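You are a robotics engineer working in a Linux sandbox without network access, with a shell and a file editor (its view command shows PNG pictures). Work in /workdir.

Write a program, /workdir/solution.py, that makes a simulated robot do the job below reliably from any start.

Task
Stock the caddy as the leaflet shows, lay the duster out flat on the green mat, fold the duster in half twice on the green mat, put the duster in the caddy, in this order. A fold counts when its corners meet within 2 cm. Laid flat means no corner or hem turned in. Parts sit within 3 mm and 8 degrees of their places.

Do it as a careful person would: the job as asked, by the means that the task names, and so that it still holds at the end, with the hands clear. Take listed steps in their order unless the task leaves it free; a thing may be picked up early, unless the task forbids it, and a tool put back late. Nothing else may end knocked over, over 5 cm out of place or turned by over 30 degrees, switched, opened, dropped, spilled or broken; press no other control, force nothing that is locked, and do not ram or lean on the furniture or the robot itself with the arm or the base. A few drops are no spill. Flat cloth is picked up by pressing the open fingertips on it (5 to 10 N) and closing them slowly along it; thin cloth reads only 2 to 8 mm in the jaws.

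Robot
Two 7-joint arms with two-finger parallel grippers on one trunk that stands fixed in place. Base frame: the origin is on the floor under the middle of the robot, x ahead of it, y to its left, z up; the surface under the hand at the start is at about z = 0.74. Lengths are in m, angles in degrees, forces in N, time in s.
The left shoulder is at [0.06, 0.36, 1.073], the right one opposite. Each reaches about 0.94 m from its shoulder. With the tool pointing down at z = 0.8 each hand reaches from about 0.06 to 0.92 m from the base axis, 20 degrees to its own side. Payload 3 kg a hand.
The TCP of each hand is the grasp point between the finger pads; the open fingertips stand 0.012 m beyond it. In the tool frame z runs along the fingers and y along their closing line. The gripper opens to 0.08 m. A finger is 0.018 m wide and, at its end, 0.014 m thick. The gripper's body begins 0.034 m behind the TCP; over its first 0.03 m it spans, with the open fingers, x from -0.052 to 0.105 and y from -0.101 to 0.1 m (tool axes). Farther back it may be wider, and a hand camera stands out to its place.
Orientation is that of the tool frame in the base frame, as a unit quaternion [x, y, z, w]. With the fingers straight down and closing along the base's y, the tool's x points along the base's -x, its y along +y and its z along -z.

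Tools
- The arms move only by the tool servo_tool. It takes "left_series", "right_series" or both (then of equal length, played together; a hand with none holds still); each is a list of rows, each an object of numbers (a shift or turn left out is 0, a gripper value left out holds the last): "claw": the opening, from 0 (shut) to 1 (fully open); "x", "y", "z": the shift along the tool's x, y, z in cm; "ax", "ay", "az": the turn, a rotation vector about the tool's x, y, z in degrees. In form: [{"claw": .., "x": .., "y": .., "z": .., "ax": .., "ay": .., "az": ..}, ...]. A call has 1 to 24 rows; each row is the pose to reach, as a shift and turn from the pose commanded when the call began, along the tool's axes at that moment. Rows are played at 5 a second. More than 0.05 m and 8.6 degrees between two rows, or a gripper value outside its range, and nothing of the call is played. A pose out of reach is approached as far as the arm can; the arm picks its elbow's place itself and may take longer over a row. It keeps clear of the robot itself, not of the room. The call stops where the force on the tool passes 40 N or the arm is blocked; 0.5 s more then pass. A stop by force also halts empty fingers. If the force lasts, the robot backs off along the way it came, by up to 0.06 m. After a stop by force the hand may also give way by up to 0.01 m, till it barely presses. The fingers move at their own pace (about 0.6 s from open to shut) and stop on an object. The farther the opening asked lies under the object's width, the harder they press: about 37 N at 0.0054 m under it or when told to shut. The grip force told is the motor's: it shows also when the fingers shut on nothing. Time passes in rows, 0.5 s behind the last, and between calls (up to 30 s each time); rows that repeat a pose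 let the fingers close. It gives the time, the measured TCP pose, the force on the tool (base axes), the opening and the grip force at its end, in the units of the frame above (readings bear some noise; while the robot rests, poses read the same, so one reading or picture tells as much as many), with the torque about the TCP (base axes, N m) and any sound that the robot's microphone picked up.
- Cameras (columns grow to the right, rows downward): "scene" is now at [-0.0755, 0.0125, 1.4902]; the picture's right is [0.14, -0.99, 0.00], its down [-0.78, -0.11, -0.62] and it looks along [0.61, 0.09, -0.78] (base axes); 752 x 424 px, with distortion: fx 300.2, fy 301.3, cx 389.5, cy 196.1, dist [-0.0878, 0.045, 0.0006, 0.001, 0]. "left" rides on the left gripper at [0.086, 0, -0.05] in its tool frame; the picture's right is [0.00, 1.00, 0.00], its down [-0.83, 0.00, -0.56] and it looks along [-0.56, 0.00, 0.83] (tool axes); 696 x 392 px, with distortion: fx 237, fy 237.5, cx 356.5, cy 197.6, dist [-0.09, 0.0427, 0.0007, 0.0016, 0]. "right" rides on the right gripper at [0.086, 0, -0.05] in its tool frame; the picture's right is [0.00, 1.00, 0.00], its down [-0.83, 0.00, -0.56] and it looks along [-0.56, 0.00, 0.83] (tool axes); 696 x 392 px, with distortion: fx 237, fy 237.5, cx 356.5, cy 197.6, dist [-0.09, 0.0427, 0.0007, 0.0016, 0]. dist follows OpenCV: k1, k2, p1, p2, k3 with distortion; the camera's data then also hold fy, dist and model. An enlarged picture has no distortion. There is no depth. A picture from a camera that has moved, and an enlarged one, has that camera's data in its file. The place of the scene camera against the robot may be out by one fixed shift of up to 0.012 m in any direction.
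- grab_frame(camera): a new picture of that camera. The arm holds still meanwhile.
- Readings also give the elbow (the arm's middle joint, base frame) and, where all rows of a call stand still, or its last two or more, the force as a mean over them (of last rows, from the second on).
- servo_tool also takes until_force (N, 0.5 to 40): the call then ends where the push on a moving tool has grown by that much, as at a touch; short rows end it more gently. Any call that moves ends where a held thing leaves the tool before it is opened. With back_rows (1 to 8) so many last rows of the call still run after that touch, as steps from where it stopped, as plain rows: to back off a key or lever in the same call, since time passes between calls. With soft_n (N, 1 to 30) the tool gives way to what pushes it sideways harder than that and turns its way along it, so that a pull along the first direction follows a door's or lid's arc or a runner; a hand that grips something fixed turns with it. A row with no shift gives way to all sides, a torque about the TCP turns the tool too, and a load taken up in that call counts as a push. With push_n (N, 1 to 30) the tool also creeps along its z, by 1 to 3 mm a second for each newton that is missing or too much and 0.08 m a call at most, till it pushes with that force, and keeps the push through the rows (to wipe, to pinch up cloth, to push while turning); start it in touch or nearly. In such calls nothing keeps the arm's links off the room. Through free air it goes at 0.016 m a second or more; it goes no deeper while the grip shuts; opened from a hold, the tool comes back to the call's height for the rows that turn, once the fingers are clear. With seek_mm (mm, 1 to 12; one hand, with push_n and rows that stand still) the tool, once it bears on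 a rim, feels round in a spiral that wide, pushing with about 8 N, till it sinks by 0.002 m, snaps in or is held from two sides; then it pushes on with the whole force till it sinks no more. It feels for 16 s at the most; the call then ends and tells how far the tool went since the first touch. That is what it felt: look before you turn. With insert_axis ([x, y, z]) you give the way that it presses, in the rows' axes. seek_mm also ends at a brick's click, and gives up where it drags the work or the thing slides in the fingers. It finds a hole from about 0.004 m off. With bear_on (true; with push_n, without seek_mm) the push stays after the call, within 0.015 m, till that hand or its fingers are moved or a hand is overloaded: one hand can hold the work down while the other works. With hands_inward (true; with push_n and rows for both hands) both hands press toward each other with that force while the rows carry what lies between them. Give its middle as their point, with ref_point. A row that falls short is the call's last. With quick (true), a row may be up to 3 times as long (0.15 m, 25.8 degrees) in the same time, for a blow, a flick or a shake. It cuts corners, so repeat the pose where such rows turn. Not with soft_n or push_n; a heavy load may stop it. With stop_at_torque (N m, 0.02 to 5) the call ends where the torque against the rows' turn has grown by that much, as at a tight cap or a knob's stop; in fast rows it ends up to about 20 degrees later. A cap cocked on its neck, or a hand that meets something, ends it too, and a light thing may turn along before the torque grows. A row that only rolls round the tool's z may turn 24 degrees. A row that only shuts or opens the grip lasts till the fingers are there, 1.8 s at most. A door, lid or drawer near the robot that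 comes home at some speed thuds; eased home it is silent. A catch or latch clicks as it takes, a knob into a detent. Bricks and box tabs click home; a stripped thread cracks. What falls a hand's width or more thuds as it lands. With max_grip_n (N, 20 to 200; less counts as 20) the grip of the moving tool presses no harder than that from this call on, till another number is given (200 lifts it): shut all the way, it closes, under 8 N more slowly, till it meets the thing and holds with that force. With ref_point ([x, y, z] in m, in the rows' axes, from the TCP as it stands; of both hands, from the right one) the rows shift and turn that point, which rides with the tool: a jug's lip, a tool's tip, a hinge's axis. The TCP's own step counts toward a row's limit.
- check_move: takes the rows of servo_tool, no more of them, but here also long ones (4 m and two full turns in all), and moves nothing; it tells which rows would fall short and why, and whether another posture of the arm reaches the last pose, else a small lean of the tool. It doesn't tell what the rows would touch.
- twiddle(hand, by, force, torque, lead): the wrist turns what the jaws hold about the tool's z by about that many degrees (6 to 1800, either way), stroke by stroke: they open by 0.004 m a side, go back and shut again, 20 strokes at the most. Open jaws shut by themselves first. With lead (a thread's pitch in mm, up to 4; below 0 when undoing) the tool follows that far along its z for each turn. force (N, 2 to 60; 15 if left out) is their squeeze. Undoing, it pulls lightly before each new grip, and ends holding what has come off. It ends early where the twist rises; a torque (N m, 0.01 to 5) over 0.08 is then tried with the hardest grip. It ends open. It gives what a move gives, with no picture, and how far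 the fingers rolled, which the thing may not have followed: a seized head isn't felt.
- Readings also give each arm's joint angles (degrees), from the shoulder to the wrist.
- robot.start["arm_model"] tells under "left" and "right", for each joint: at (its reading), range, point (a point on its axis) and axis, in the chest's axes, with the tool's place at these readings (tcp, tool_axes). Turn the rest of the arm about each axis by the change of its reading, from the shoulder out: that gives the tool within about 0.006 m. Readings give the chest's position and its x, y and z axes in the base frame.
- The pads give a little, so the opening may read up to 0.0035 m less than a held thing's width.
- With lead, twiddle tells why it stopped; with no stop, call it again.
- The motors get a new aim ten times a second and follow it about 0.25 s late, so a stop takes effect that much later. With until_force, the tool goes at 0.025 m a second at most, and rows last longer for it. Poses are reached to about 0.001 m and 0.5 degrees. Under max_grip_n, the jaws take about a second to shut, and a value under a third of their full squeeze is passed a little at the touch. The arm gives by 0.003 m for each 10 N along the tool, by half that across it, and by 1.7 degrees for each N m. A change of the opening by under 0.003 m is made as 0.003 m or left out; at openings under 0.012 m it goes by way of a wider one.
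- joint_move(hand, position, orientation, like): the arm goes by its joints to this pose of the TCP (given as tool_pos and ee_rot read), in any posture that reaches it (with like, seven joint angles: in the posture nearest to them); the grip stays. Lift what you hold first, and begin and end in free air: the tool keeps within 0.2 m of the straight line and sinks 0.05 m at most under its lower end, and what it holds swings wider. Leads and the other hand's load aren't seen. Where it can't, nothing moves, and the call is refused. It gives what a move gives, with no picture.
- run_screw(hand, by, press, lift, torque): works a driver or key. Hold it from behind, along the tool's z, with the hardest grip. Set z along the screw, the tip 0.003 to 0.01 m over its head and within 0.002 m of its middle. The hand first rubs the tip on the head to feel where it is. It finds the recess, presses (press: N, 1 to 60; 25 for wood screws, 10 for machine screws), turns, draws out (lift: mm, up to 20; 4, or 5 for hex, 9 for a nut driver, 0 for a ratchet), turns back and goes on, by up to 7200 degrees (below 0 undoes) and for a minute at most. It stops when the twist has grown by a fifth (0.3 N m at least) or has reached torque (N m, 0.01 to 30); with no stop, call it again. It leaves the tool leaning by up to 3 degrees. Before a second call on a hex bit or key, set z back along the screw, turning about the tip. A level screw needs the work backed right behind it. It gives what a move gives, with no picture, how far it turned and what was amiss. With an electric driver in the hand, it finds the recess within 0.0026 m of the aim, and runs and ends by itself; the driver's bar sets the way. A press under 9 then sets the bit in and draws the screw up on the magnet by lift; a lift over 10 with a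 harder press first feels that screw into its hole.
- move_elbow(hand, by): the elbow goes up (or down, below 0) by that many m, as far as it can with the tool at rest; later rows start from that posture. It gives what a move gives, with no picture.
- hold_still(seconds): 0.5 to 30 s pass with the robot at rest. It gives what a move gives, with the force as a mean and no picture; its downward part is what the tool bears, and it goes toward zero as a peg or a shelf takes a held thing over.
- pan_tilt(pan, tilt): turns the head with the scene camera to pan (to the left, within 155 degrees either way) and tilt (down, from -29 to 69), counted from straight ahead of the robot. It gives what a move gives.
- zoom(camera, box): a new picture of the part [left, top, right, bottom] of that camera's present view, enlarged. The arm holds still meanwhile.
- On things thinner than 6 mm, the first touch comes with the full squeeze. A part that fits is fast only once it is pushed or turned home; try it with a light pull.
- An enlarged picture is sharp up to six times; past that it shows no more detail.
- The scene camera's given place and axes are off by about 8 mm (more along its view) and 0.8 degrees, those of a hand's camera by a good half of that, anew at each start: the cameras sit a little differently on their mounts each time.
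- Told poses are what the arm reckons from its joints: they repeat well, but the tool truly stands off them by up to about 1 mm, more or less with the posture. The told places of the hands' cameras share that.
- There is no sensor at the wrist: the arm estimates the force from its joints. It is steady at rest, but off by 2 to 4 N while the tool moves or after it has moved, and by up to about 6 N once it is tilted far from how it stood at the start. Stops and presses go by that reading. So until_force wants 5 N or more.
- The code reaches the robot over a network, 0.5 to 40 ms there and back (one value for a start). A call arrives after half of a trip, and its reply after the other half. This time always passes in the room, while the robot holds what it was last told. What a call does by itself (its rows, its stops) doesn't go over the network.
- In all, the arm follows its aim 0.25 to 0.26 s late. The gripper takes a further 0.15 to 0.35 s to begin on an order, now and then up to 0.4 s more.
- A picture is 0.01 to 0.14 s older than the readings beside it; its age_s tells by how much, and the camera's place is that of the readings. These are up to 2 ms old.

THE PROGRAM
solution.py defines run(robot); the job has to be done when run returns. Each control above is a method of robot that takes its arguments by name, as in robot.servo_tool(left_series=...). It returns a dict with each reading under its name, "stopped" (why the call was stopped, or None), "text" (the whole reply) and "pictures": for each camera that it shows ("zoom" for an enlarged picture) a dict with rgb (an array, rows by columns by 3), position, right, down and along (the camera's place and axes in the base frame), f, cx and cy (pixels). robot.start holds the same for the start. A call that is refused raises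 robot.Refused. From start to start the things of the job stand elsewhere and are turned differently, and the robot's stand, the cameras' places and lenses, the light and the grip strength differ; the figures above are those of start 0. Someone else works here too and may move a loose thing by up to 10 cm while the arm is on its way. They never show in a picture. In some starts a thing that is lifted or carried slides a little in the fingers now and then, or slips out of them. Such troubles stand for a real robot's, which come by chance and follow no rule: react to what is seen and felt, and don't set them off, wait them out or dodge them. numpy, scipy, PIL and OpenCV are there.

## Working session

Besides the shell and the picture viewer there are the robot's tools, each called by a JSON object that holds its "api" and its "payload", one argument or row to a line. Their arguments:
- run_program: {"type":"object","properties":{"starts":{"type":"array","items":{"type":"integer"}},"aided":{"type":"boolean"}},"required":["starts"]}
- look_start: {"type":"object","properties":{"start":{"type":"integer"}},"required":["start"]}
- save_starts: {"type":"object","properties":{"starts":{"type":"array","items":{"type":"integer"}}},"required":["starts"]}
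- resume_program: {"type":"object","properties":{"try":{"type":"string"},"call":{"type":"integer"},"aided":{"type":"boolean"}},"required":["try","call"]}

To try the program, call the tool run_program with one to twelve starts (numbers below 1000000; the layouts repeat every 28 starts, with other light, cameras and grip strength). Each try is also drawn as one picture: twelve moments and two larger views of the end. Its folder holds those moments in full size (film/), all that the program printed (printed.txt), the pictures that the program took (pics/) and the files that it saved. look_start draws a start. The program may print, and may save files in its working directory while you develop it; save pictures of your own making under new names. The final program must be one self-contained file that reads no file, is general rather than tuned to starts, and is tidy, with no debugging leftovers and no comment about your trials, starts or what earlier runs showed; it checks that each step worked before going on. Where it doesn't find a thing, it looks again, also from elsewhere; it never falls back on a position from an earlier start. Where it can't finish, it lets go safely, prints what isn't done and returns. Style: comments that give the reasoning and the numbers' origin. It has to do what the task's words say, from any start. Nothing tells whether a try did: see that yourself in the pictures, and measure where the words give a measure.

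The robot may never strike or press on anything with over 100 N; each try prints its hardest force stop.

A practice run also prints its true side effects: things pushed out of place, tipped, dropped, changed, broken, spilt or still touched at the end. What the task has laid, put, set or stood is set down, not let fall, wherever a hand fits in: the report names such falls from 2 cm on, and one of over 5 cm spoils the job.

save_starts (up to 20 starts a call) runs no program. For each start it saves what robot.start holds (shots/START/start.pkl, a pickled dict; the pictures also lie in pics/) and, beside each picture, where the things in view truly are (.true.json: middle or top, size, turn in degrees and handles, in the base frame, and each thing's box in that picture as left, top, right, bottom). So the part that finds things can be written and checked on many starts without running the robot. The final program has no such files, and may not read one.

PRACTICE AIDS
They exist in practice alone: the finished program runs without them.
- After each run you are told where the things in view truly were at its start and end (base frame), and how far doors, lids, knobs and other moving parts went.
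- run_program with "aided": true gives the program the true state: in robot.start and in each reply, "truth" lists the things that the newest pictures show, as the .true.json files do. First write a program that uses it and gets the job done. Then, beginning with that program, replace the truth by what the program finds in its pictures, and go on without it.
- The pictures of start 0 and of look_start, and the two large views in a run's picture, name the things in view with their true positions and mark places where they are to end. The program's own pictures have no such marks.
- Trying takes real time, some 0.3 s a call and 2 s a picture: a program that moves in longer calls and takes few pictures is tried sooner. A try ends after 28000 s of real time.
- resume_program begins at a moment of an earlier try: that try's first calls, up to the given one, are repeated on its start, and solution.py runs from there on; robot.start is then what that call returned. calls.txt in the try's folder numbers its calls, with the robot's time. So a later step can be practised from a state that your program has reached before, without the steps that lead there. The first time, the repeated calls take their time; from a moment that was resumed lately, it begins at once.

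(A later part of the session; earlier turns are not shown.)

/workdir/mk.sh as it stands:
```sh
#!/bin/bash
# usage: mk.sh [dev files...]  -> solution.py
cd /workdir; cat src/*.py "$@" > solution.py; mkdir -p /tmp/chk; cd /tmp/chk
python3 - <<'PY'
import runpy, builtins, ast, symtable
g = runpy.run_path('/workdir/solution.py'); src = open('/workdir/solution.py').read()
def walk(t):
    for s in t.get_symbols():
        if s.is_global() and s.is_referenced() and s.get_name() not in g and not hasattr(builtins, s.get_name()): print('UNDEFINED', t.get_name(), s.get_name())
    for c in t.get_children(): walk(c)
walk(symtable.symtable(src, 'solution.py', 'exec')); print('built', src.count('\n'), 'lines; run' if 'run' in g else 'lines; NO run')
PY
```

View /workdir/view/088_start105.png

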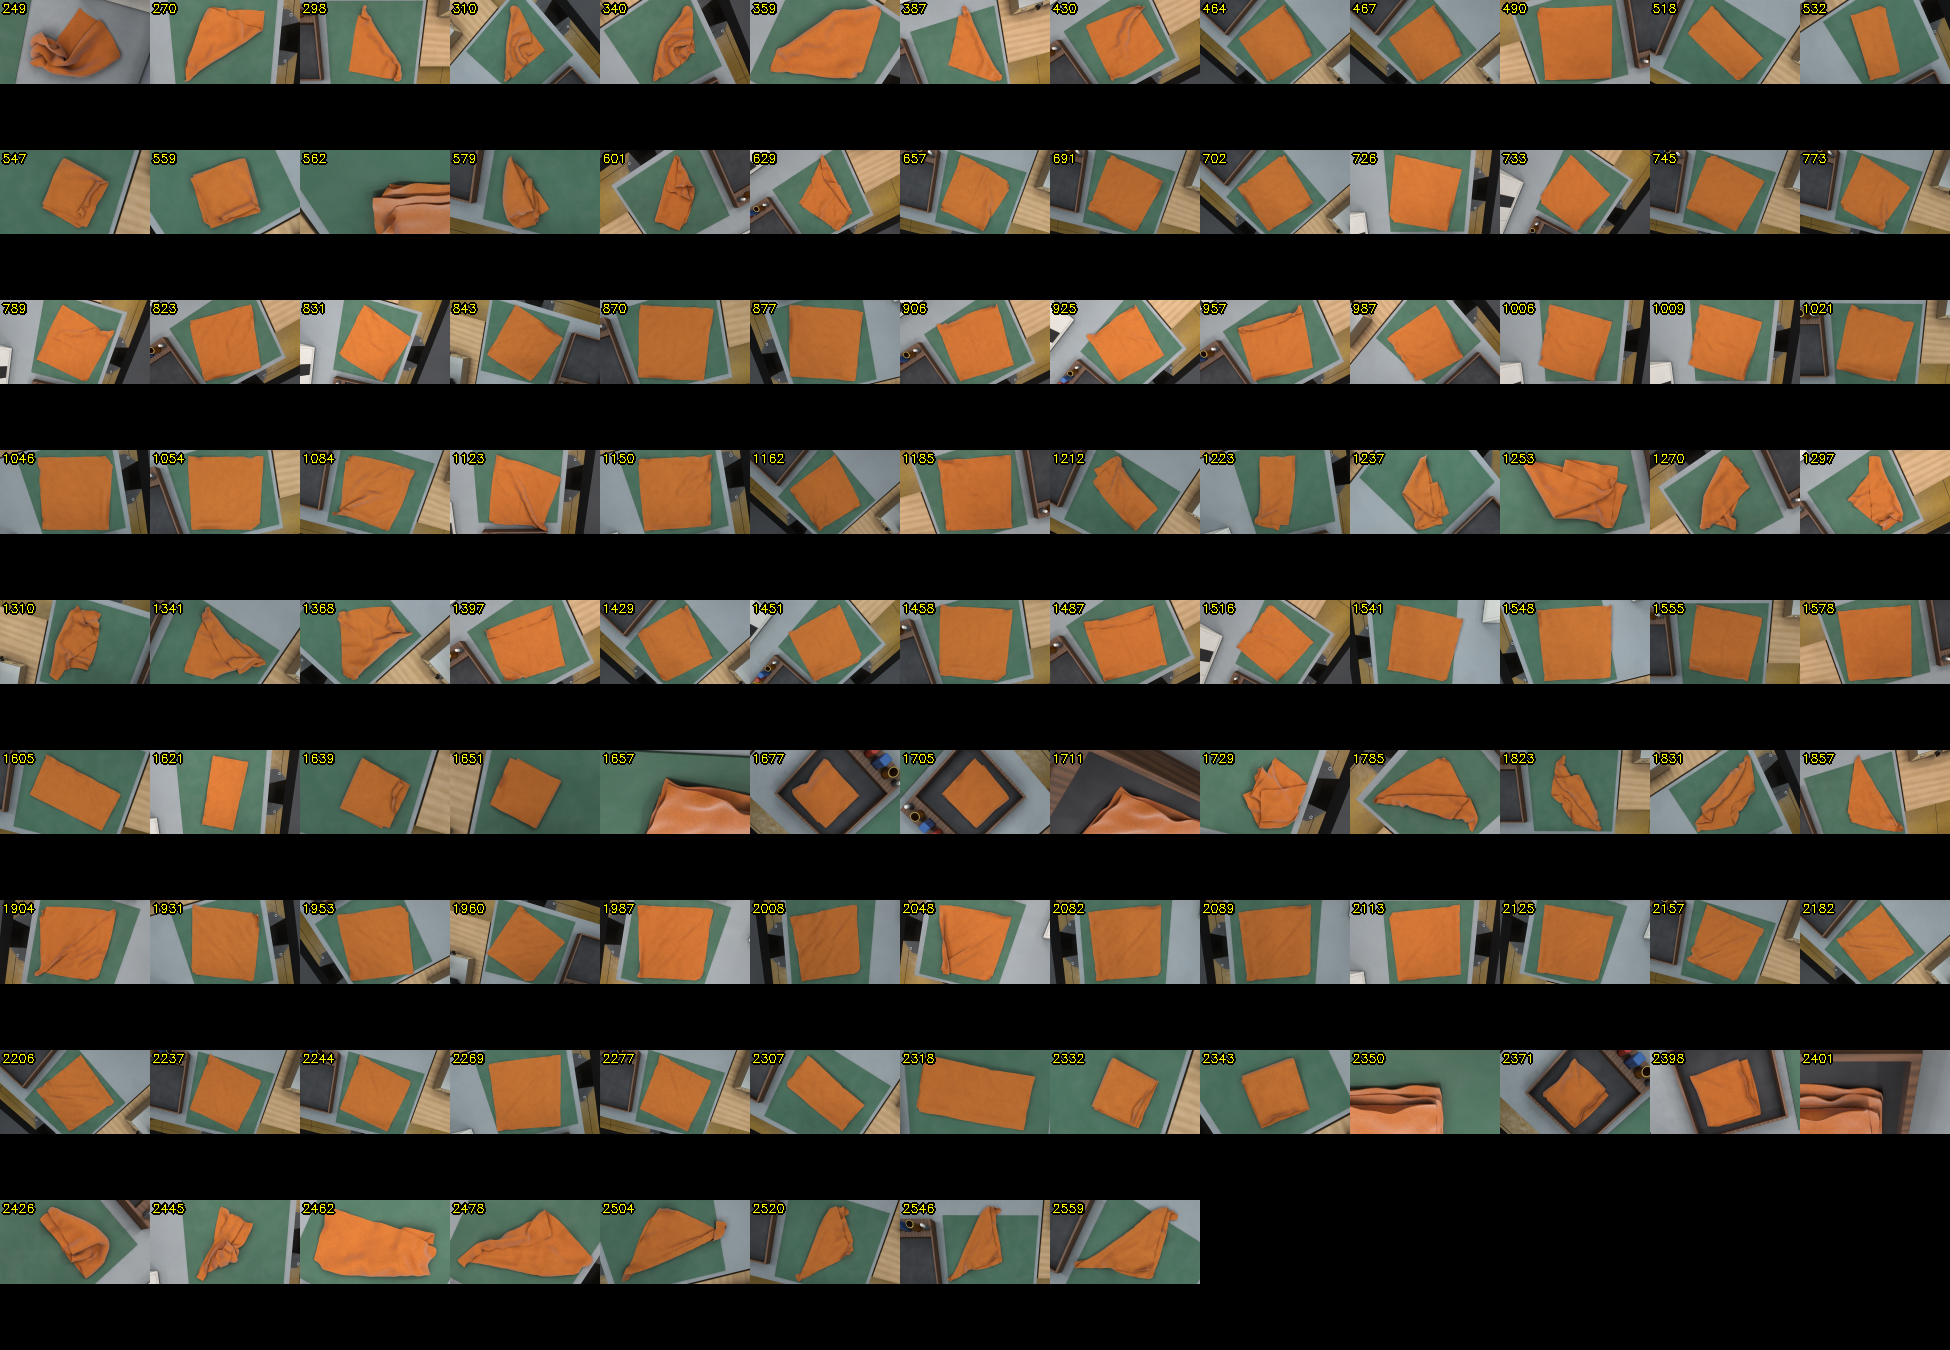

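View /workdir/view/088_start108.png

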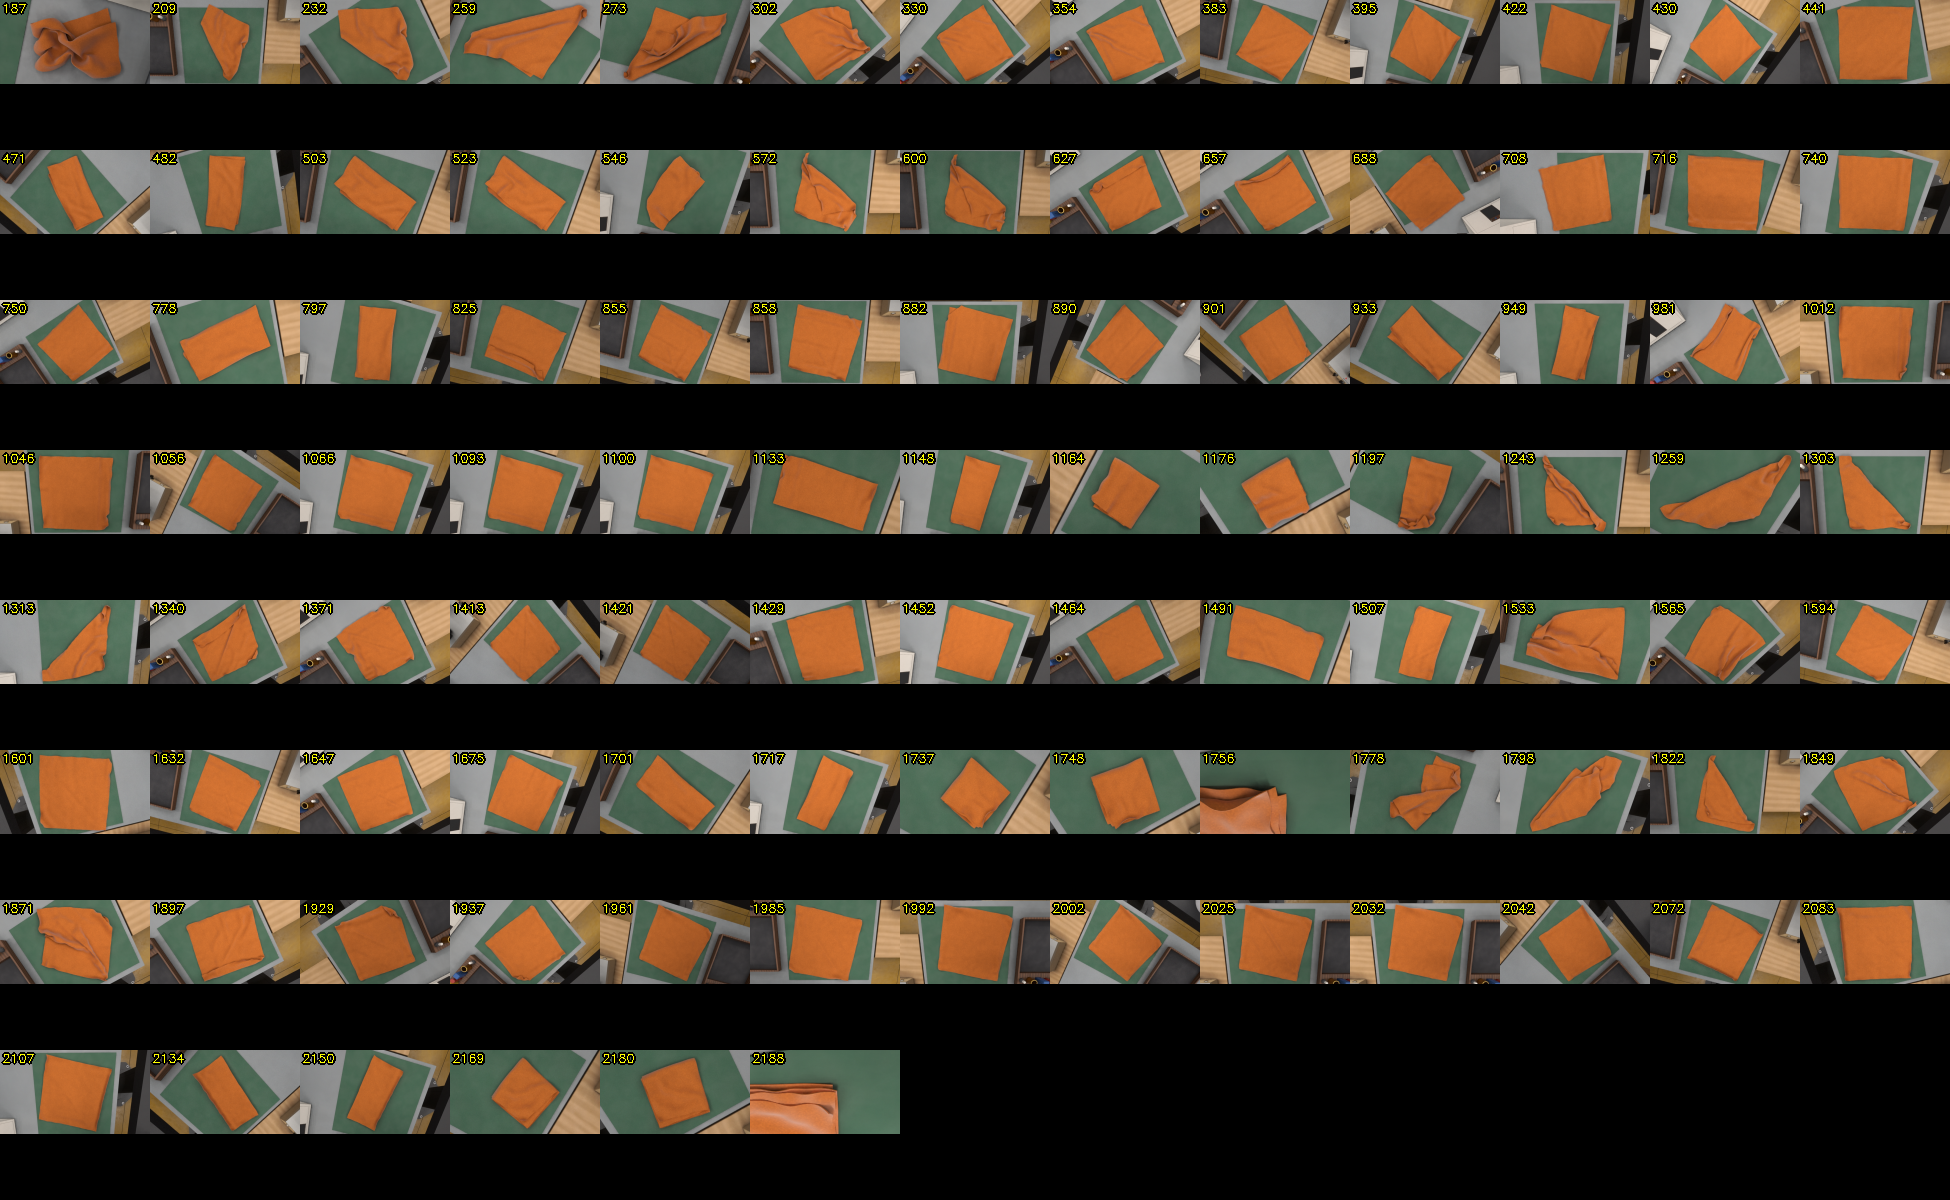

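View /workdir/view/088_start102.png

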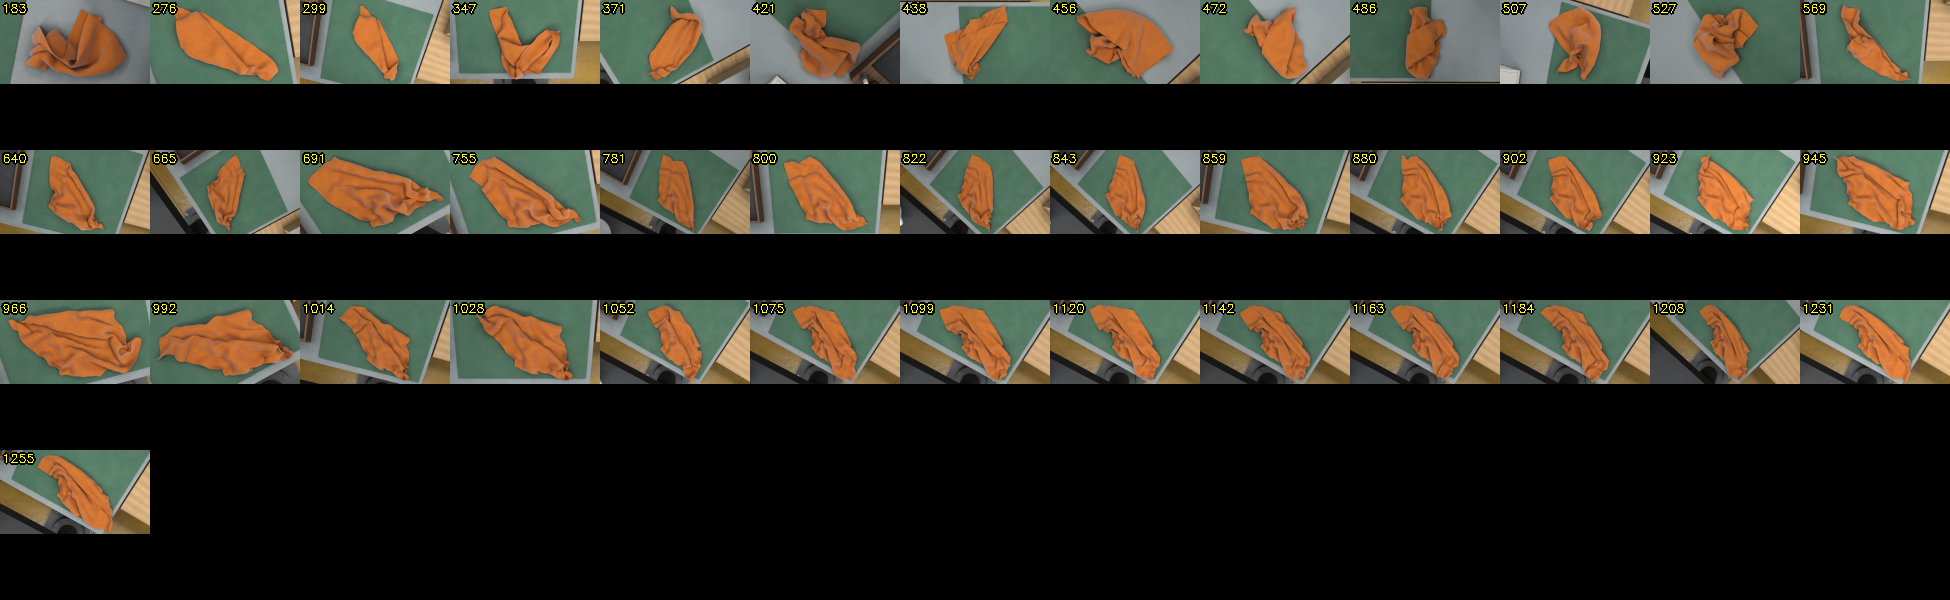

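```bash
cd /workdir; ls -la solution.py; wc -l solution.py src/*.py; diff -rq src src_bak_088; cp solution.py /tmp/sol_now.py; ./mk.sh >/dev/null 2>&1; cmp solution.py /tmp/sol_now.py && echo same; ls -d tries/* 2>/dev/null | tail -12; ls
```

```text
-rw-r--r-- 1 agent agent 137384 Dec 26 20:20 solution.py
  2446 solution.py
    71 src/00_head.py
    68 src/10_geometry.py
    94 src/20_camera.py
   359 src/30_arm.py
   111 src/40_table.py
   144 src/45_caddy.py
   258 src/50_parts.py
   398 src/55_stock.py
   179 src/60_outline.py
   743 src/65_duster.py
    21 src/90_run.py
  4892 total
same
ctr
dev
layouts.txt
mk.sh
mont.py
pics
runs
shots
solution.py
src
src_bak_035
src_bak_055
src_bak_056
src_bak_065
src_bak_070
src_bak_074
src_bak_078
src_bak_079
src_bak_080
src_bak_081
src_bak_084
src_bak_085
src_bak_086
src_bak_087
src_bak_088
start0
view
```

```bash
cd /workdir; grep -n -i -E "open\(|pickle|imwrite|imread|np\.load|np\.save|truth|start [0-9]|trial|earlier run|debug|TODO|XXX" solution.py | head -20; echo ---; grep -n "print(" solution.py; echo ---; sed -n 1,40p solution.py
```

```text
---
2444:        print("Not done: %s, because %s." % (left_to_do, reason))
---
"""Stock the guitar care caddy, then lay out, fold and stow the duster.

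Everything is worked out in the table's frame: its origin lies on the table top under the middle
of the green mat, x points away from the robot, y towards the caddy and z up. Lengths are in m and
angles in degrees, except that joint angles are in radians.
"""
import itertools
import math
from collections import namedtuple

import cv2
import numpy as np
from scipy import ndimage
from scipy.optimize import least_squares
from scipy.spatial.transform import Rotation, Slerp

HANDS = ("left", "right")
UP = np.array([0.0, 0.0, 1.0])

# From the robot's description.
TABLE_HEIGHT = 0.74
FULL_OPENING = 0.08
TIP = 0.012                                   # the fingertips stand this far beyond the TCP
CAMERA = np.array([0.086, 0.0, -0.05])        # a hand's camera in the tool frame
ROW_SHIFT, ROW_TURN, ROWS = 0.045, 7.8, 24    # a little under the limits of servo_tool

# Sizes of the things of the job, measured in close pictures and by touch.
MAT_HALF = np.array([0.16, 0.17])
MAT_TOP = 0.002
TABLE = np.array([[-0.18, -0.185], [0.47, 0.515]])   # its near right corner and its far left one
RIM = 0.03                                    # height of the caddy
FELT = 0.006                                  # height of the caddy's floor
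CADDY_HALF = np.array([0.128, 0.105])
SIDE = 0.25                                   # the duster is a square


class Unfinished(Exception):
    """A step of the job can't be done."""
```

```bash
cd /workdir; sed -n 1,380p src/65_duster.py
```

```text
# ---------------------------------------------------------------------- handling the duster

# The fingers close along `inward` and end at `point`. If both start on the cloth, they pinch up a
# ridge of its top layer. To take an `edge` with all its layers, the outer finger starts on the mat and
# sweeps the edge up against the inner one: it then stands between the pads and falls out flat later.
Grip = namedtuple("Grip", "point inward opening edge", defaults=(False,))

HOLD = 0.025      # how much of a hem is taken between the pads
TIP_HOLD = 0.023  # how much of a tip is taken; from the side, a little less
SKIM = 0.0185     # the TCP's height at which the fingertips pass 2 mm over one layer on the mat
PRESS = 0.0136    # and the one at which they press on it with 7 N, the arm giving by 2 mm
HOVER = 0.12      # from where a hand comes straight down
LAYER = 0.002     # what each further layer adds,
PRESSED_LAYER = 0.0012   # and when it is pressed
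RAISED = 0.03     # a hem that is let go this high isn't creased by the fingertips, and falls out flat
LEAN = 0.018      # by how much it then falls forward
HEM_SPAN = SIDE - math.sqrt(2) * TIP_HOLD
DIAGONAL_SPAN = math.sqrt(2) * HEM_SPAN

# How the duster lies down from one corner, from opposite ones and from both ends of a hem: how far
# it hangs, how far apart the hands are at the most, its outline, and the pairs of grips that may
# follow, each with its closing line and the places it goes to. Places count from between the hands,
# along the way of laying and across it.
Outcome = namedtuple("Outcome", "hang span outline sequels")
KITE = Outcome(0.33, 0.0, [(0.03, -0.02), (0.03, 0.02), (-0.2, 0.08), (-0.33, 0), (-0.2, -0.08)],
               [[(0, [(0.015, 0)]), (0, [(-DIAGONAL_SPAN - 0.015, 0)])]])
TRIANGLE = Outcome(0.19, DIAGONAL_SPAN, [(0.015, -0.18), (0.015, 0.18), (-0.19, 0.03), (-0.19, -0.03)],
                   [[(90, [(0, side * (DIAGONAL_SPAN / 2 + 0.015))]), (0, [(-DIAGONAL_SPAN / 2 - 0.015, 0)])] for side in (-1, 1)])
SQUARE = Outcome(SIDE - HOLD, HEM_SPAN, [(x, y) for x in (HOLD, HOLD - SIDE) for y in (-SIDE / 2, SIDE / 2)],
                 [[(0, [(x, side * (SIDE / 2 - 0.024)) for x in (0.015, HOLD - SIDE / 2, 1.5 * HOLD - SIDE)]) for side in (-1, 1)]])


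def hem_grip(edge, inward, hold):
    return Grip(edge + hold * inward, inward, hold + 0.008, True)


def landing(grip):
    """Where the hand comes down. For an edge, that puts the inner finger where the fingers will end."""
    return grip.point - grip.edge * grip.opening / 2 * grip.inward


def tip_grips(tip, extra, stacked):
    """Ways of taking a tip, the best first: from the front, from half the side, and across it.
    Of corners that are stacked, a ridge takes the top one alone."""
    point = tip.point + (TIP_HOLD + extra) * tip.inward
    if stacked:
        return [Grip(point + 0.017 * tip.inward, way(heading(tip.inward) + off), 0.044) for off in (0, -30, 30, 90)]
    ways = [(TIP_HOLD + extra - 0.003 * bool(off), way(heading(tip.inward) + off)) for off in (0, -45, 45)]
    grips = [hem_grip(point - hold * inward, inward, hold) for hold, inward in ways]
    return grips + [Grip(point, leftward(tip.inward), 0.036)]


def hem_stroke(onward, lean):
    """After a hem has been let go from on high, the back finger pushes it over, if it hasn't fallen, and
    then skims over it: where the jaws had doubled it, its edge stands up."""
    return [at((lean + ahead) * onward, -down) for ahead, down in ((0.008, 0), (0.014, RAISED), (0.026, RAISED), (0.033, RAISED), (0.04, RAISED))]


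def closer(paths, slack):
    """The paths of two hands, brought nearer to each other by `slack`; that of one hand as it is."""
    if len(paths) == 1:
        return paths
    return {hand: [(p + slack / 2 * unit(q - p), R) for (p, R), (q, _) in zip(paths[hand], paths[other(hand)])] for hand in paths}


def splayed(paths):
    """The paths of two hands that lean away from each other, about their closing lines and fingertips.
    That parts the wrists by 5 cm, while the fingertips still bear with nearly all their width."""
    def leaning(p, R, mate):
        S = spin(-6 * R[:, 0] @ unit(p - mate), R[:, 1]) @ R
        return p + TIP * (R[:, 2] - S[:, 2]) + 0.0005 * UP, S

    return [[leaning(p, R, mate) for (p, R), (mate, _) in zip(path, mates)] for path, mates in (paths, paths[::-1])]


def station(xy, z, closing, tilt=0.0):
    """The tool's pose with this heading of its closing line, and its top tilted that way."""
    return at(xy, z), spin(tilt, at(way(closing + 90), 0)) @ downward(closing + 90)


def stations(grip, points=()):
    """Waypoints that begin where the fingers come down, and go on by these (xy, z, turn, tilt)."""
    return [station(xy, z, heading(grip.inward) + turn, *tilt) for xy, z, turn, *tilt in [(landing(grip), SKIM, 0), *points]]


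def laying(outcome, widest):
    """The hands' way from on high to where they let go: (distance before the end, height, span).

    At first they come down less steeply than the cloth is paid out, which drags its far end by some
    0.04 and so pulls it straight. Then they go more steeply, so that it is slack when they let go."""
    hang, span = outcome.hang, min(outcome.span, widest)
    ending = [(0.064, 0.135), (0.03, 0.07), (0.01, SKIM + RAISED)] if outcome is SQUARE else [(0.045, 0.038), (0.02, SKIM + LAYER), (0, SKIM + LAYER)]
    return [(hang + 0.05, max(hang + 0.045, 0.31), widest)] + [(*step, span) for step in [(hang + 0.05, hang + 0.03), (hang + 0.01, hang), *ending]]


class Duster:
    """Lays the duster out, folds it and puts it away, looking at it anew after every move."""

    LIMIT = 7    # the highest cost that is taken on: some 4 mm are then left to the nearest thing
    MOVES = 50   # how often it is lifted and laid down at the most; laying it out takes about six

    def __init__(self, rig, stocking):
        self.rig, self.stocking = rig, stocking
        self.shape, self.places = None, {}
        self.misses = 0      # pinches in a row that have come up empty
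        self.setbacks = 0    # moves in a row that were to end as a square and didn't
        self.held = None     # where the hands let go of it last
        self.outcome = None  # and how it was to lie then
        self.creases = []    # the ways in which its folded edges face
        self.rounds = 0      # moves in a row that have begun from a duster lying nearly open
        self.moves = 0       # and how many there have been in all

    def run(self):
        """A fold that has come out badly can't be mended: the duster is then laid out anew."""
        self.look([0.28, -0.02])
        while self.moves < self.MOVES - 6:
            self.lay_flat()
            if self.fold_twice() and self.put_away():
                return
            self.moves += 1
        raise Unfinished("its corners won't stay together")

    def look(self, expected):
        self.shape = find_duster(self.rig, self.stocking.caddy, expected)
        return self.shape

    # Choosing hands and ways.

    def rate(self, options, opening=0.04):
        """The cost of each option, which has waypoints for one grip or for two, with the hands that
        suit it best; and for each of its grips that hand, its poses and its first posture.
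        Where no option comes easily to two hands, they may be crowding each other."""
        least, picks = self.assign(options, opening)
        if len(options[0]) == 2 and least.min() > 4:
            costs, others = self.assign([splayed(option) for option in options], opening)
            for i in np.flatnonzero(costs + 0.5 < least):
                least[i], picks[i] = costs[i] + 0.5, others[i]
        return least, picks

    def assign(self, options, opening):
        rig, count, weighed = self.rig, len(options[0]), {}
        for hand, j, flip in itertools.product(HANDS, range(count), (0, 180)):
            roll = spin(flip)
            paths = [[(p, R @ roll) for p, R in option[j]] for option in options]
            paths = [[(at(path[0][0], HOVER), path[0][1])] + path for path in paths]
            costs, postures = rig.weigh(hand, paths, opening, enough=20)
            weighed[hand, j, flip] = paths, costs, postures, rig.arms[hand].balls(postures.reshape(-1, 7)).reshape(*postures.shape[:2], -1, 3)
        least, picks = np.full(len(options), np.inf), [None] * len(options)
        for hands, flips in itertools.product(itertools.permutations(HANDS, count), itertools.product((0, 180), repeat=count)):
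            paths, costs, postures, balls = zip(*(weighed[key] for key in zip(hands, range(count), flips)))
            hopeful = np.max(costs, 0) < np.minimum(least, 20)
            if count == 2 and hopeful.any():
                gap, berth = np.zeros((2, len(options)))
                gap[hopeful], berth[hopeful] = np.reshape(arms_apart(*(np.concatenate(each[hopeful]) for each in balls)), (2, hopeful.sum(), -1)).min(2)
                costs += (np.maximum(np.interp(gap, [-0.1, 0.008, 0.02, 0.045], [100, 5.5, 4.5, 0]), np.interp(berth, [-0.03, 0, 0.008, 0.03], [7.2, 5.8, 4.2, 0])),)
            cost = 0.8 * np.max(costs, 0) + 0.2 * np.sum(costs, 0)
            for i in np.flatnonzero(cost < least):
                least[i], picks[i] = cost[i], [(hand, path[i][1:], q[i, 0]) for hand, path, q in zip(hands, paths, postures)]
        return least, picks

    def free(self, points):
        """Whether cloth can lie at all of these places."""
        points = np.array([at(point, 0.01) for point in points])
        return on_table(points, 0.012).all() and not self.stocking.caddy.in_tray(points).any() and all(solid.distance(points).min() > 0.01 for solid in self.rig.solids.values())

    def places_for(self, outcome):
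        """Where the duster can be laid down with this outcome, as (heading, end of the hands' way,
        middle, penalty), the best few for each heading. The penalty tells how hard the grips would be
        that are to follow, and grows a little with the distance from the mat's middle."""
        if outcome.hang not in self.places:
            if outcome is SQUARE:
                directions = [axis + off for axis in range(0, 360, 90) for off in (0, -6, 6, -12, 12)]
                centres = level_grid([0, 0], [0.027, 0.036], 0, 0.009)
            else:
                directions, centres = range(0, 360, 15), level_grid([0.02, 0], [0.08, 0.06], 0, 0.02)
            outline, places, sequels = np.array(outcome.outline), [], []
            for direction, centre in itertools.product(directions, centres[..., :2].reshape(-1, 2)):
                axes = np.array([way(direction), way(direction + 90)])
                end = centre - (outline.min(0) + outline.max(0)) / 2 @ axes
                points = end + outline @ axes
                if (np.abs(points) < MAT_HALF - 0.007).all() if outcome is SQUARE else self.free([*points, *points - 0.04 * axes[0]]):
                    places.append((direction, end, centre))
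                    sequels += [[[station(end + point @ axes, SKIM, direction + closing) for point in points] for closing, points in pair] for pair in outcome.sequels]
            costs = np.minimum(self.rate(sequels)[0], 20).reshape(len(places), -1)
            places = [(*place, (cost.min() + cost.mean()) / 2 + 10 * length(place[2])) for place, cost in zip(places, costs)]
            self.places[outcome.hang] = [place for _, group in itertools.groupby(places, lambda place: place[0])
                                         for place in sorted(group, key=lambda place: place[3])[:12 if outcome is SQUARE else 5]]
        return self.places[outcome.hang]

    def plan_lay(self, grips, outcome, widest):
        """The cost, place and hands for laying the duster down once it hangs from these grips."""
        middle, chord = np.mean([grip.point for grip in grips], 0), grips[-1].point - grips[0].point
        # On the way up two hands turn, so that the cloth leaves them without a twist: their closing
        # line comes to lie along a diagonal, but across a hem.
        across = heading(grips[0].inward) + 90 if outcome is KITE else heading(chord)
        twists = [wrap(across + 90 * (outcome is not TRIANGLE) - heading(grip.inward), 180) for grip in grips]
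        options, penalties, places = [], [], []
        for place, half_turn in itertools.product(self.places_for(outcome), (90, -90)):
            direction, end, _, penalty = place
            turn = wrap(direction + half_turn - across)
            # A hem is best turned over, so that what was doubled in the jaws comes to lie on top.
            flipped = way(direction - turn) @ (self.shape.middle - middle) > 0
            if abs(turn) < 135:
                steps = [(end - before * way(direction), z, span, 1) for before, z, span in laying(outcome, widest)]
                top, height = steps[0][:2]
                steps[:0] = [(middle + (top - middle) * share, height * rise, length(chord), share) for share, rise in ((0.1, 0.4), (0.5, 0.85), (1, 1))]
                options.append([stations(grip, [(xy + side * span / 2 * way(across + share * turn), z, share * (turn + twist))
                                                for xy, z, span, share in steps]) for grip, twist, side in zip(grips, twists, (-1, 1))])
                penalties.append(penalty + 0.005 * abs(turn) + (4 if outcome is SQUARE and not flipped else 0))
                places.append(place)
        if not options:
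            return np.inf, None, None
        costs, picks = self.rate(options)
        i = np.argmin(costs + penalties + 100 * (costs > self.LIMIT))
        return costs[i], places[i], picks[i]

    # Pinching and letting go.

    def has_cloth(self, hand):
        """One layer reads 1.5 mm, and empty jaws read nil."""
        return 0.0006 < self.rig.opening(hand) < 0.02

    def pinch(self, hand, grip, low):
        """Press the open fingertips on the cloth, or on a heap of it, and close them slowly."""
        rig = self.rig
        touched = rig.glide({hand: [low]}, 0.02, ease=1, until_force=8)
        if touched and "passed its limit" in touched:   # the other hand may have set that off
            touched = rig.glide({hand: [low]}, 0.02, ease=1, until_force=8)
        p, R = rig.pose(hand)
        p = p - (0.0025 if touched else SKIM - PRESS) * UP
        slide = at(grip.point - landing(grip), 0)
        shares = [(0, 0)] * 3 + [(k / 3, 0) for k in (1, 2, 3) if grip.edge] + [(1, min(k, 5) / 5) for k in range(1, 9)]
        rig.play({hand: [(p + slid * slide, R, (1 - shut) * grip.opening) for slid, shut in shares]})
        rig.set_opening([hand], 0, 3)
        rig.glide({hand: [(rig.pose(hand)[0] + 0.001 * UP, R)]}, ease=1)   # which takes the push off
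        return self.has_cloth(hand)

    def take(self, grips, hands):
        """Bring the hands over their grips and pinch the duster. If it has been moved, they stay empty."""
        rig, low = self.rig, {}
        for grip, (hand, path, _) in zip(grips, hands):
            tilt = 1.5 * grip.edge   # so that the finger on the mat and the one on the cloth press alike
            rise = (grip.opening / 2 + 0.014) * math.sin(math.radians(tilt))
            if (np.abs(path[0][0][:2]) > MAT_HALF + 0.01).any():
                rise += FELT * self.stocking.caddy.in_tray(path[0][0]) - MAT_TOP
            low[hand] = path[0][0] + rise * UP, spin(-tilt, at(leftward(grip.inward), 0)) @ path[0][1]
        # Each hand comes in by itself, well apart from the other; the last stretch they go together.
        middle = np.mean([p for p, _ in low.values()], 0)
        for grip, (hand, _, posture) in list(zip(grips, hands)) * 2:
            goal = at(low[hand][0] + (0.04 * unit(low[hand][0] - middle) if len(grips) == 2 else 0), HOVER), low[hand][1]
            if not rig.reached(hand, goal, 0.03):
                rig.travel(hand, goal, posture, opening=grip.opening, alone=len(grips) == 1)
                if len(grips) == 2:
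                    rig.straighten(hand, 0.3)
        rig.glide({hand: [(p + 0.065 * UP, R)] for hand, (p, R) in low.items()}, 0.15)
        if not all(rig.reached(hand, (p + 0.065 * UP, R)) for hand, (p, R) in low.items()):
            self.misses += 2
            return False
        rig.glide({hand: [(p + 0.015 * UP, R)] for hand, (p, R) in low.items()}, 0.1, ease=1)
        if all(self.pinch(hand, grip, low[hand]) for hand, grip in zip(low, grips)) and all(map(self.has_cloth, low)):
            self.misses = 0
            return True
        self.misses += 1
        self.let_go(low)
        return False

    def let_go(self, hands, stroke=(), opening=0.04):
        """Open, make the stroke (a list of shifts) as far as there is room for it, and rise."""
        rig = self.rig
        paths = {hand: [(p + shift, R) for shift in (np.zeros(3), *stroke)] for hand in hands for p, R in [rig.pose(hand)]}
        costs = np.max([rig.weigh(hand, [[pose] for pose in path], opening, start=rig.joints(hand))[0] for hand, path in paths.items()], 0)
        count = np.cumprod(costs <= max(self.LIMIT, costs[0])).sum()
        paths = {hand: path[:count] + [(path[count - 1][0] + 0.03 * UP, path[0][1])] for hand, path in paths.items()}
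        if count > 2:
            # The back finger keeps behind the hem till that has left the jaws, so it can't fall back.
            rig.set_opening(hands, 0.013)
            rig.glide({hand: path[1:2] for hand, path in paths.items()}, 0.06, ease=1)
            paths = {hand: path[1:] for hand, path in paths.items()}
        rig.set_opening(hands, opening)
        rig.glide(paths, 0.06, ease=1)
        rig.glide({hand: [(at(path[-1][0], max(path[-1][0][2] + 0.01, HOVER)), path[0][1])] for hand, path in paths.items()}, 0.15)

    def carry(self, paths, speed, **options):
        """Go along the paths; False if a hand loses the duster, or if it snags. A bunched pinch
        settles thinner under the load, which the robot takes for a loss."""
        rig, hand = self.rig, next(iter(paths))
        while True:
            stopped, held = rig.glide(paths, speed, **options) or "", all(map(self.has_cloth, paths))
            if not held or "left the tool" not in stopped:
                return held and "passed its limit" not in stopped
            distances = [length(p - rig.pose(hand)[0]) for p, _ in paths[hand]]
            first = min(int(np.argmin(distances)) + 1, len(distances) - 1)
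            paths = {each: path[first:] for each, path in paths.items()}

    def put_back(self, hands):
        """Set down what is still held where it was taken."""
        lows = {hand: [path[1], path[0]] for hand, path, _ in hands}
        if any(map(self.has_cloth, lows)):
            self.rig.glide(lows, 0.1)
        self.let_go(lows)

    # Laying it out.

    def hem_moves(self):
        """A duster that lies nearly open is laid down anew from a hem, the soundest first."""
        shape = self.shape
        doubts = np.abs(shape.lengths - SIDE) + shape.shortfalls + np.roll(shape.shortfalls, -1)
        if self.held is not None:
            doubts -= 0.3 * np.linalg.norm(shape.middles - self.held.mean(0), axis=1)
        if self.rounds % 3 == 0:
            # A pleat close to a corner stays in unless the hem is drawn taut from its very ends.
            for k in np.argsort(shape.lengths):
                yield self.by_corners(k)
        hold = HOLD + 0.003 * (self.misses % 2)
        for k, inset in itertools.product(np.argsort(doubts), (0.035, 0.024)):
            along = unit(shape.sides[k])
            edges = shape.nearest(shape.corners[k] + inset * along), shape.nearest(shape.corners[k - 3] - inset * along)
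            yield [[hem_grip(edge, leftward(along), hold) for edge in edges]], SQUARE, SIDE - 2 * inset + 0.006

    def tip_moves(self):
        """However the duster is held, its lowest point is a corner, and that is laid down first. Hung
        from a corner it lies down as a kite; drawn taut between the kite's ends, as a triangle; and drawn
        taut between the triangle's apex and one of its ends, which are the ends of a hem, as a square."""
        tips = self.shape.tips(self.held)
        moves = [(0.1 * (0.5 + tip.chance) + (self.setbacks % 3 == 2 or self.misses // 4 % 2), [tip], KITE) for tip in tips]
        for a, b in itertools.combinations([] if self.creases else tips, 2):
            apart = length(a.point - b.point)
            if apart > SIDE + 0.015:
                moves.append((0.25 * (a.chance * b.chance + max(a.chance, b.chance)), [a, b], TRIANGLE))
            elif apart > 0.16 and self.outcome is not KITE:
                moves.append((a.chance * b.chance * min(1, (apart / 0.21) ** 2), [a, b], SQUARE))
        return (self.by_tips(chosen, outcome) for _, chosen, outcome in sorted(moves, key=lambda move: -move[0]))

    def by_tips(self, tips, outcome):
        """A move: the ways of gripping these tips, the outcome, and how far the hands may draw apart."""
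        grips = [tip_grips(tip, 0.006 * (self.misses % 2), self.creases) for tip in tips]
        ways = sorted(itertools.product(range(4), repeat=len(tips)), key=sum)
        return [[options[i] for options, i in zip(grips, picked)] for picked in ways], outcome, 0.0 if outcome is KITE else DIAGONAL_SPAN + 0.015

    def by_corners(self, side):
        return self.by_tips([self.shape.corner_tip(side), self.shape.corner_tip(side - 3)], SQUARE)

    def feasible(self, moves):
        """Those of the moves that the arms can make, each with the first of its grips that come easily."""
        for choices, outcome, widest in moves:
            costs = self.rate([[stations(grip) for grip in grips] for grips in choices])[0]
            best = np.argmin(costs + 0.5 * np.arange(len(costs)) + 100 * (costs > self.LIMIT))
            if costs[best] <= self.LIMIT:
                cost, place, hands = self.plan_lay(choices[best], outcome, widest)
                if cost <= self.LIMIT:
                    yield choices[best], hands, place, outcome, widest

    def spread(self):
        """One move towards laying the duster flat; after every two misses, the next best one."""
        self.rounds = self.rounds + 1 if self.shape.area > 0.75 * SIDE ** 2 else 0
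        # Folded once, it falls open when its upper half is lifted by the corners.
        unfolding = [self.by_corners(self.shape.facing(-self.creases[0]))] if len(self.creases) == 1 else []
        moves = itertools.chain(unfolding, self.hem_moves() if self.rounds else [], self.tip_moves())
        plans = list(itertools.islice(self.feasible(moves), self.misses // 2 % 2 + 1))
        if not plans:
            raise Unfinished("the duster lies out of reach")
        self.look(self.lay(*plans[-1]))

    def lay(self, grips, hands, place, outcome, widest):
        """Lift the duster, draw the hands apart till it is taut, and lay it down in one drawn-out
        move. Returns where it should lie."""
        rig, onward = self.rig, way(place[0])
        if not self.take(grips, hands):
            return self.shape.middle

        def stretch(first, last, slack=0.0):
            return closer({hand: path[first:last] for hand, path, _ in hands}, slack)

        # If one hand loses it high up, the other still lays it down, drawn out.
        lifted = self.carry(stretch(1, 4), 0.15, ease=4, rest=4)
        if not lifted and (rig.pose(hands[0][0])[0][2] < 0.15 or all(self.has_cloth(hand) for hand, _, _ in hands)):
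            self.put_back(hands)
            self.misses += 2
```

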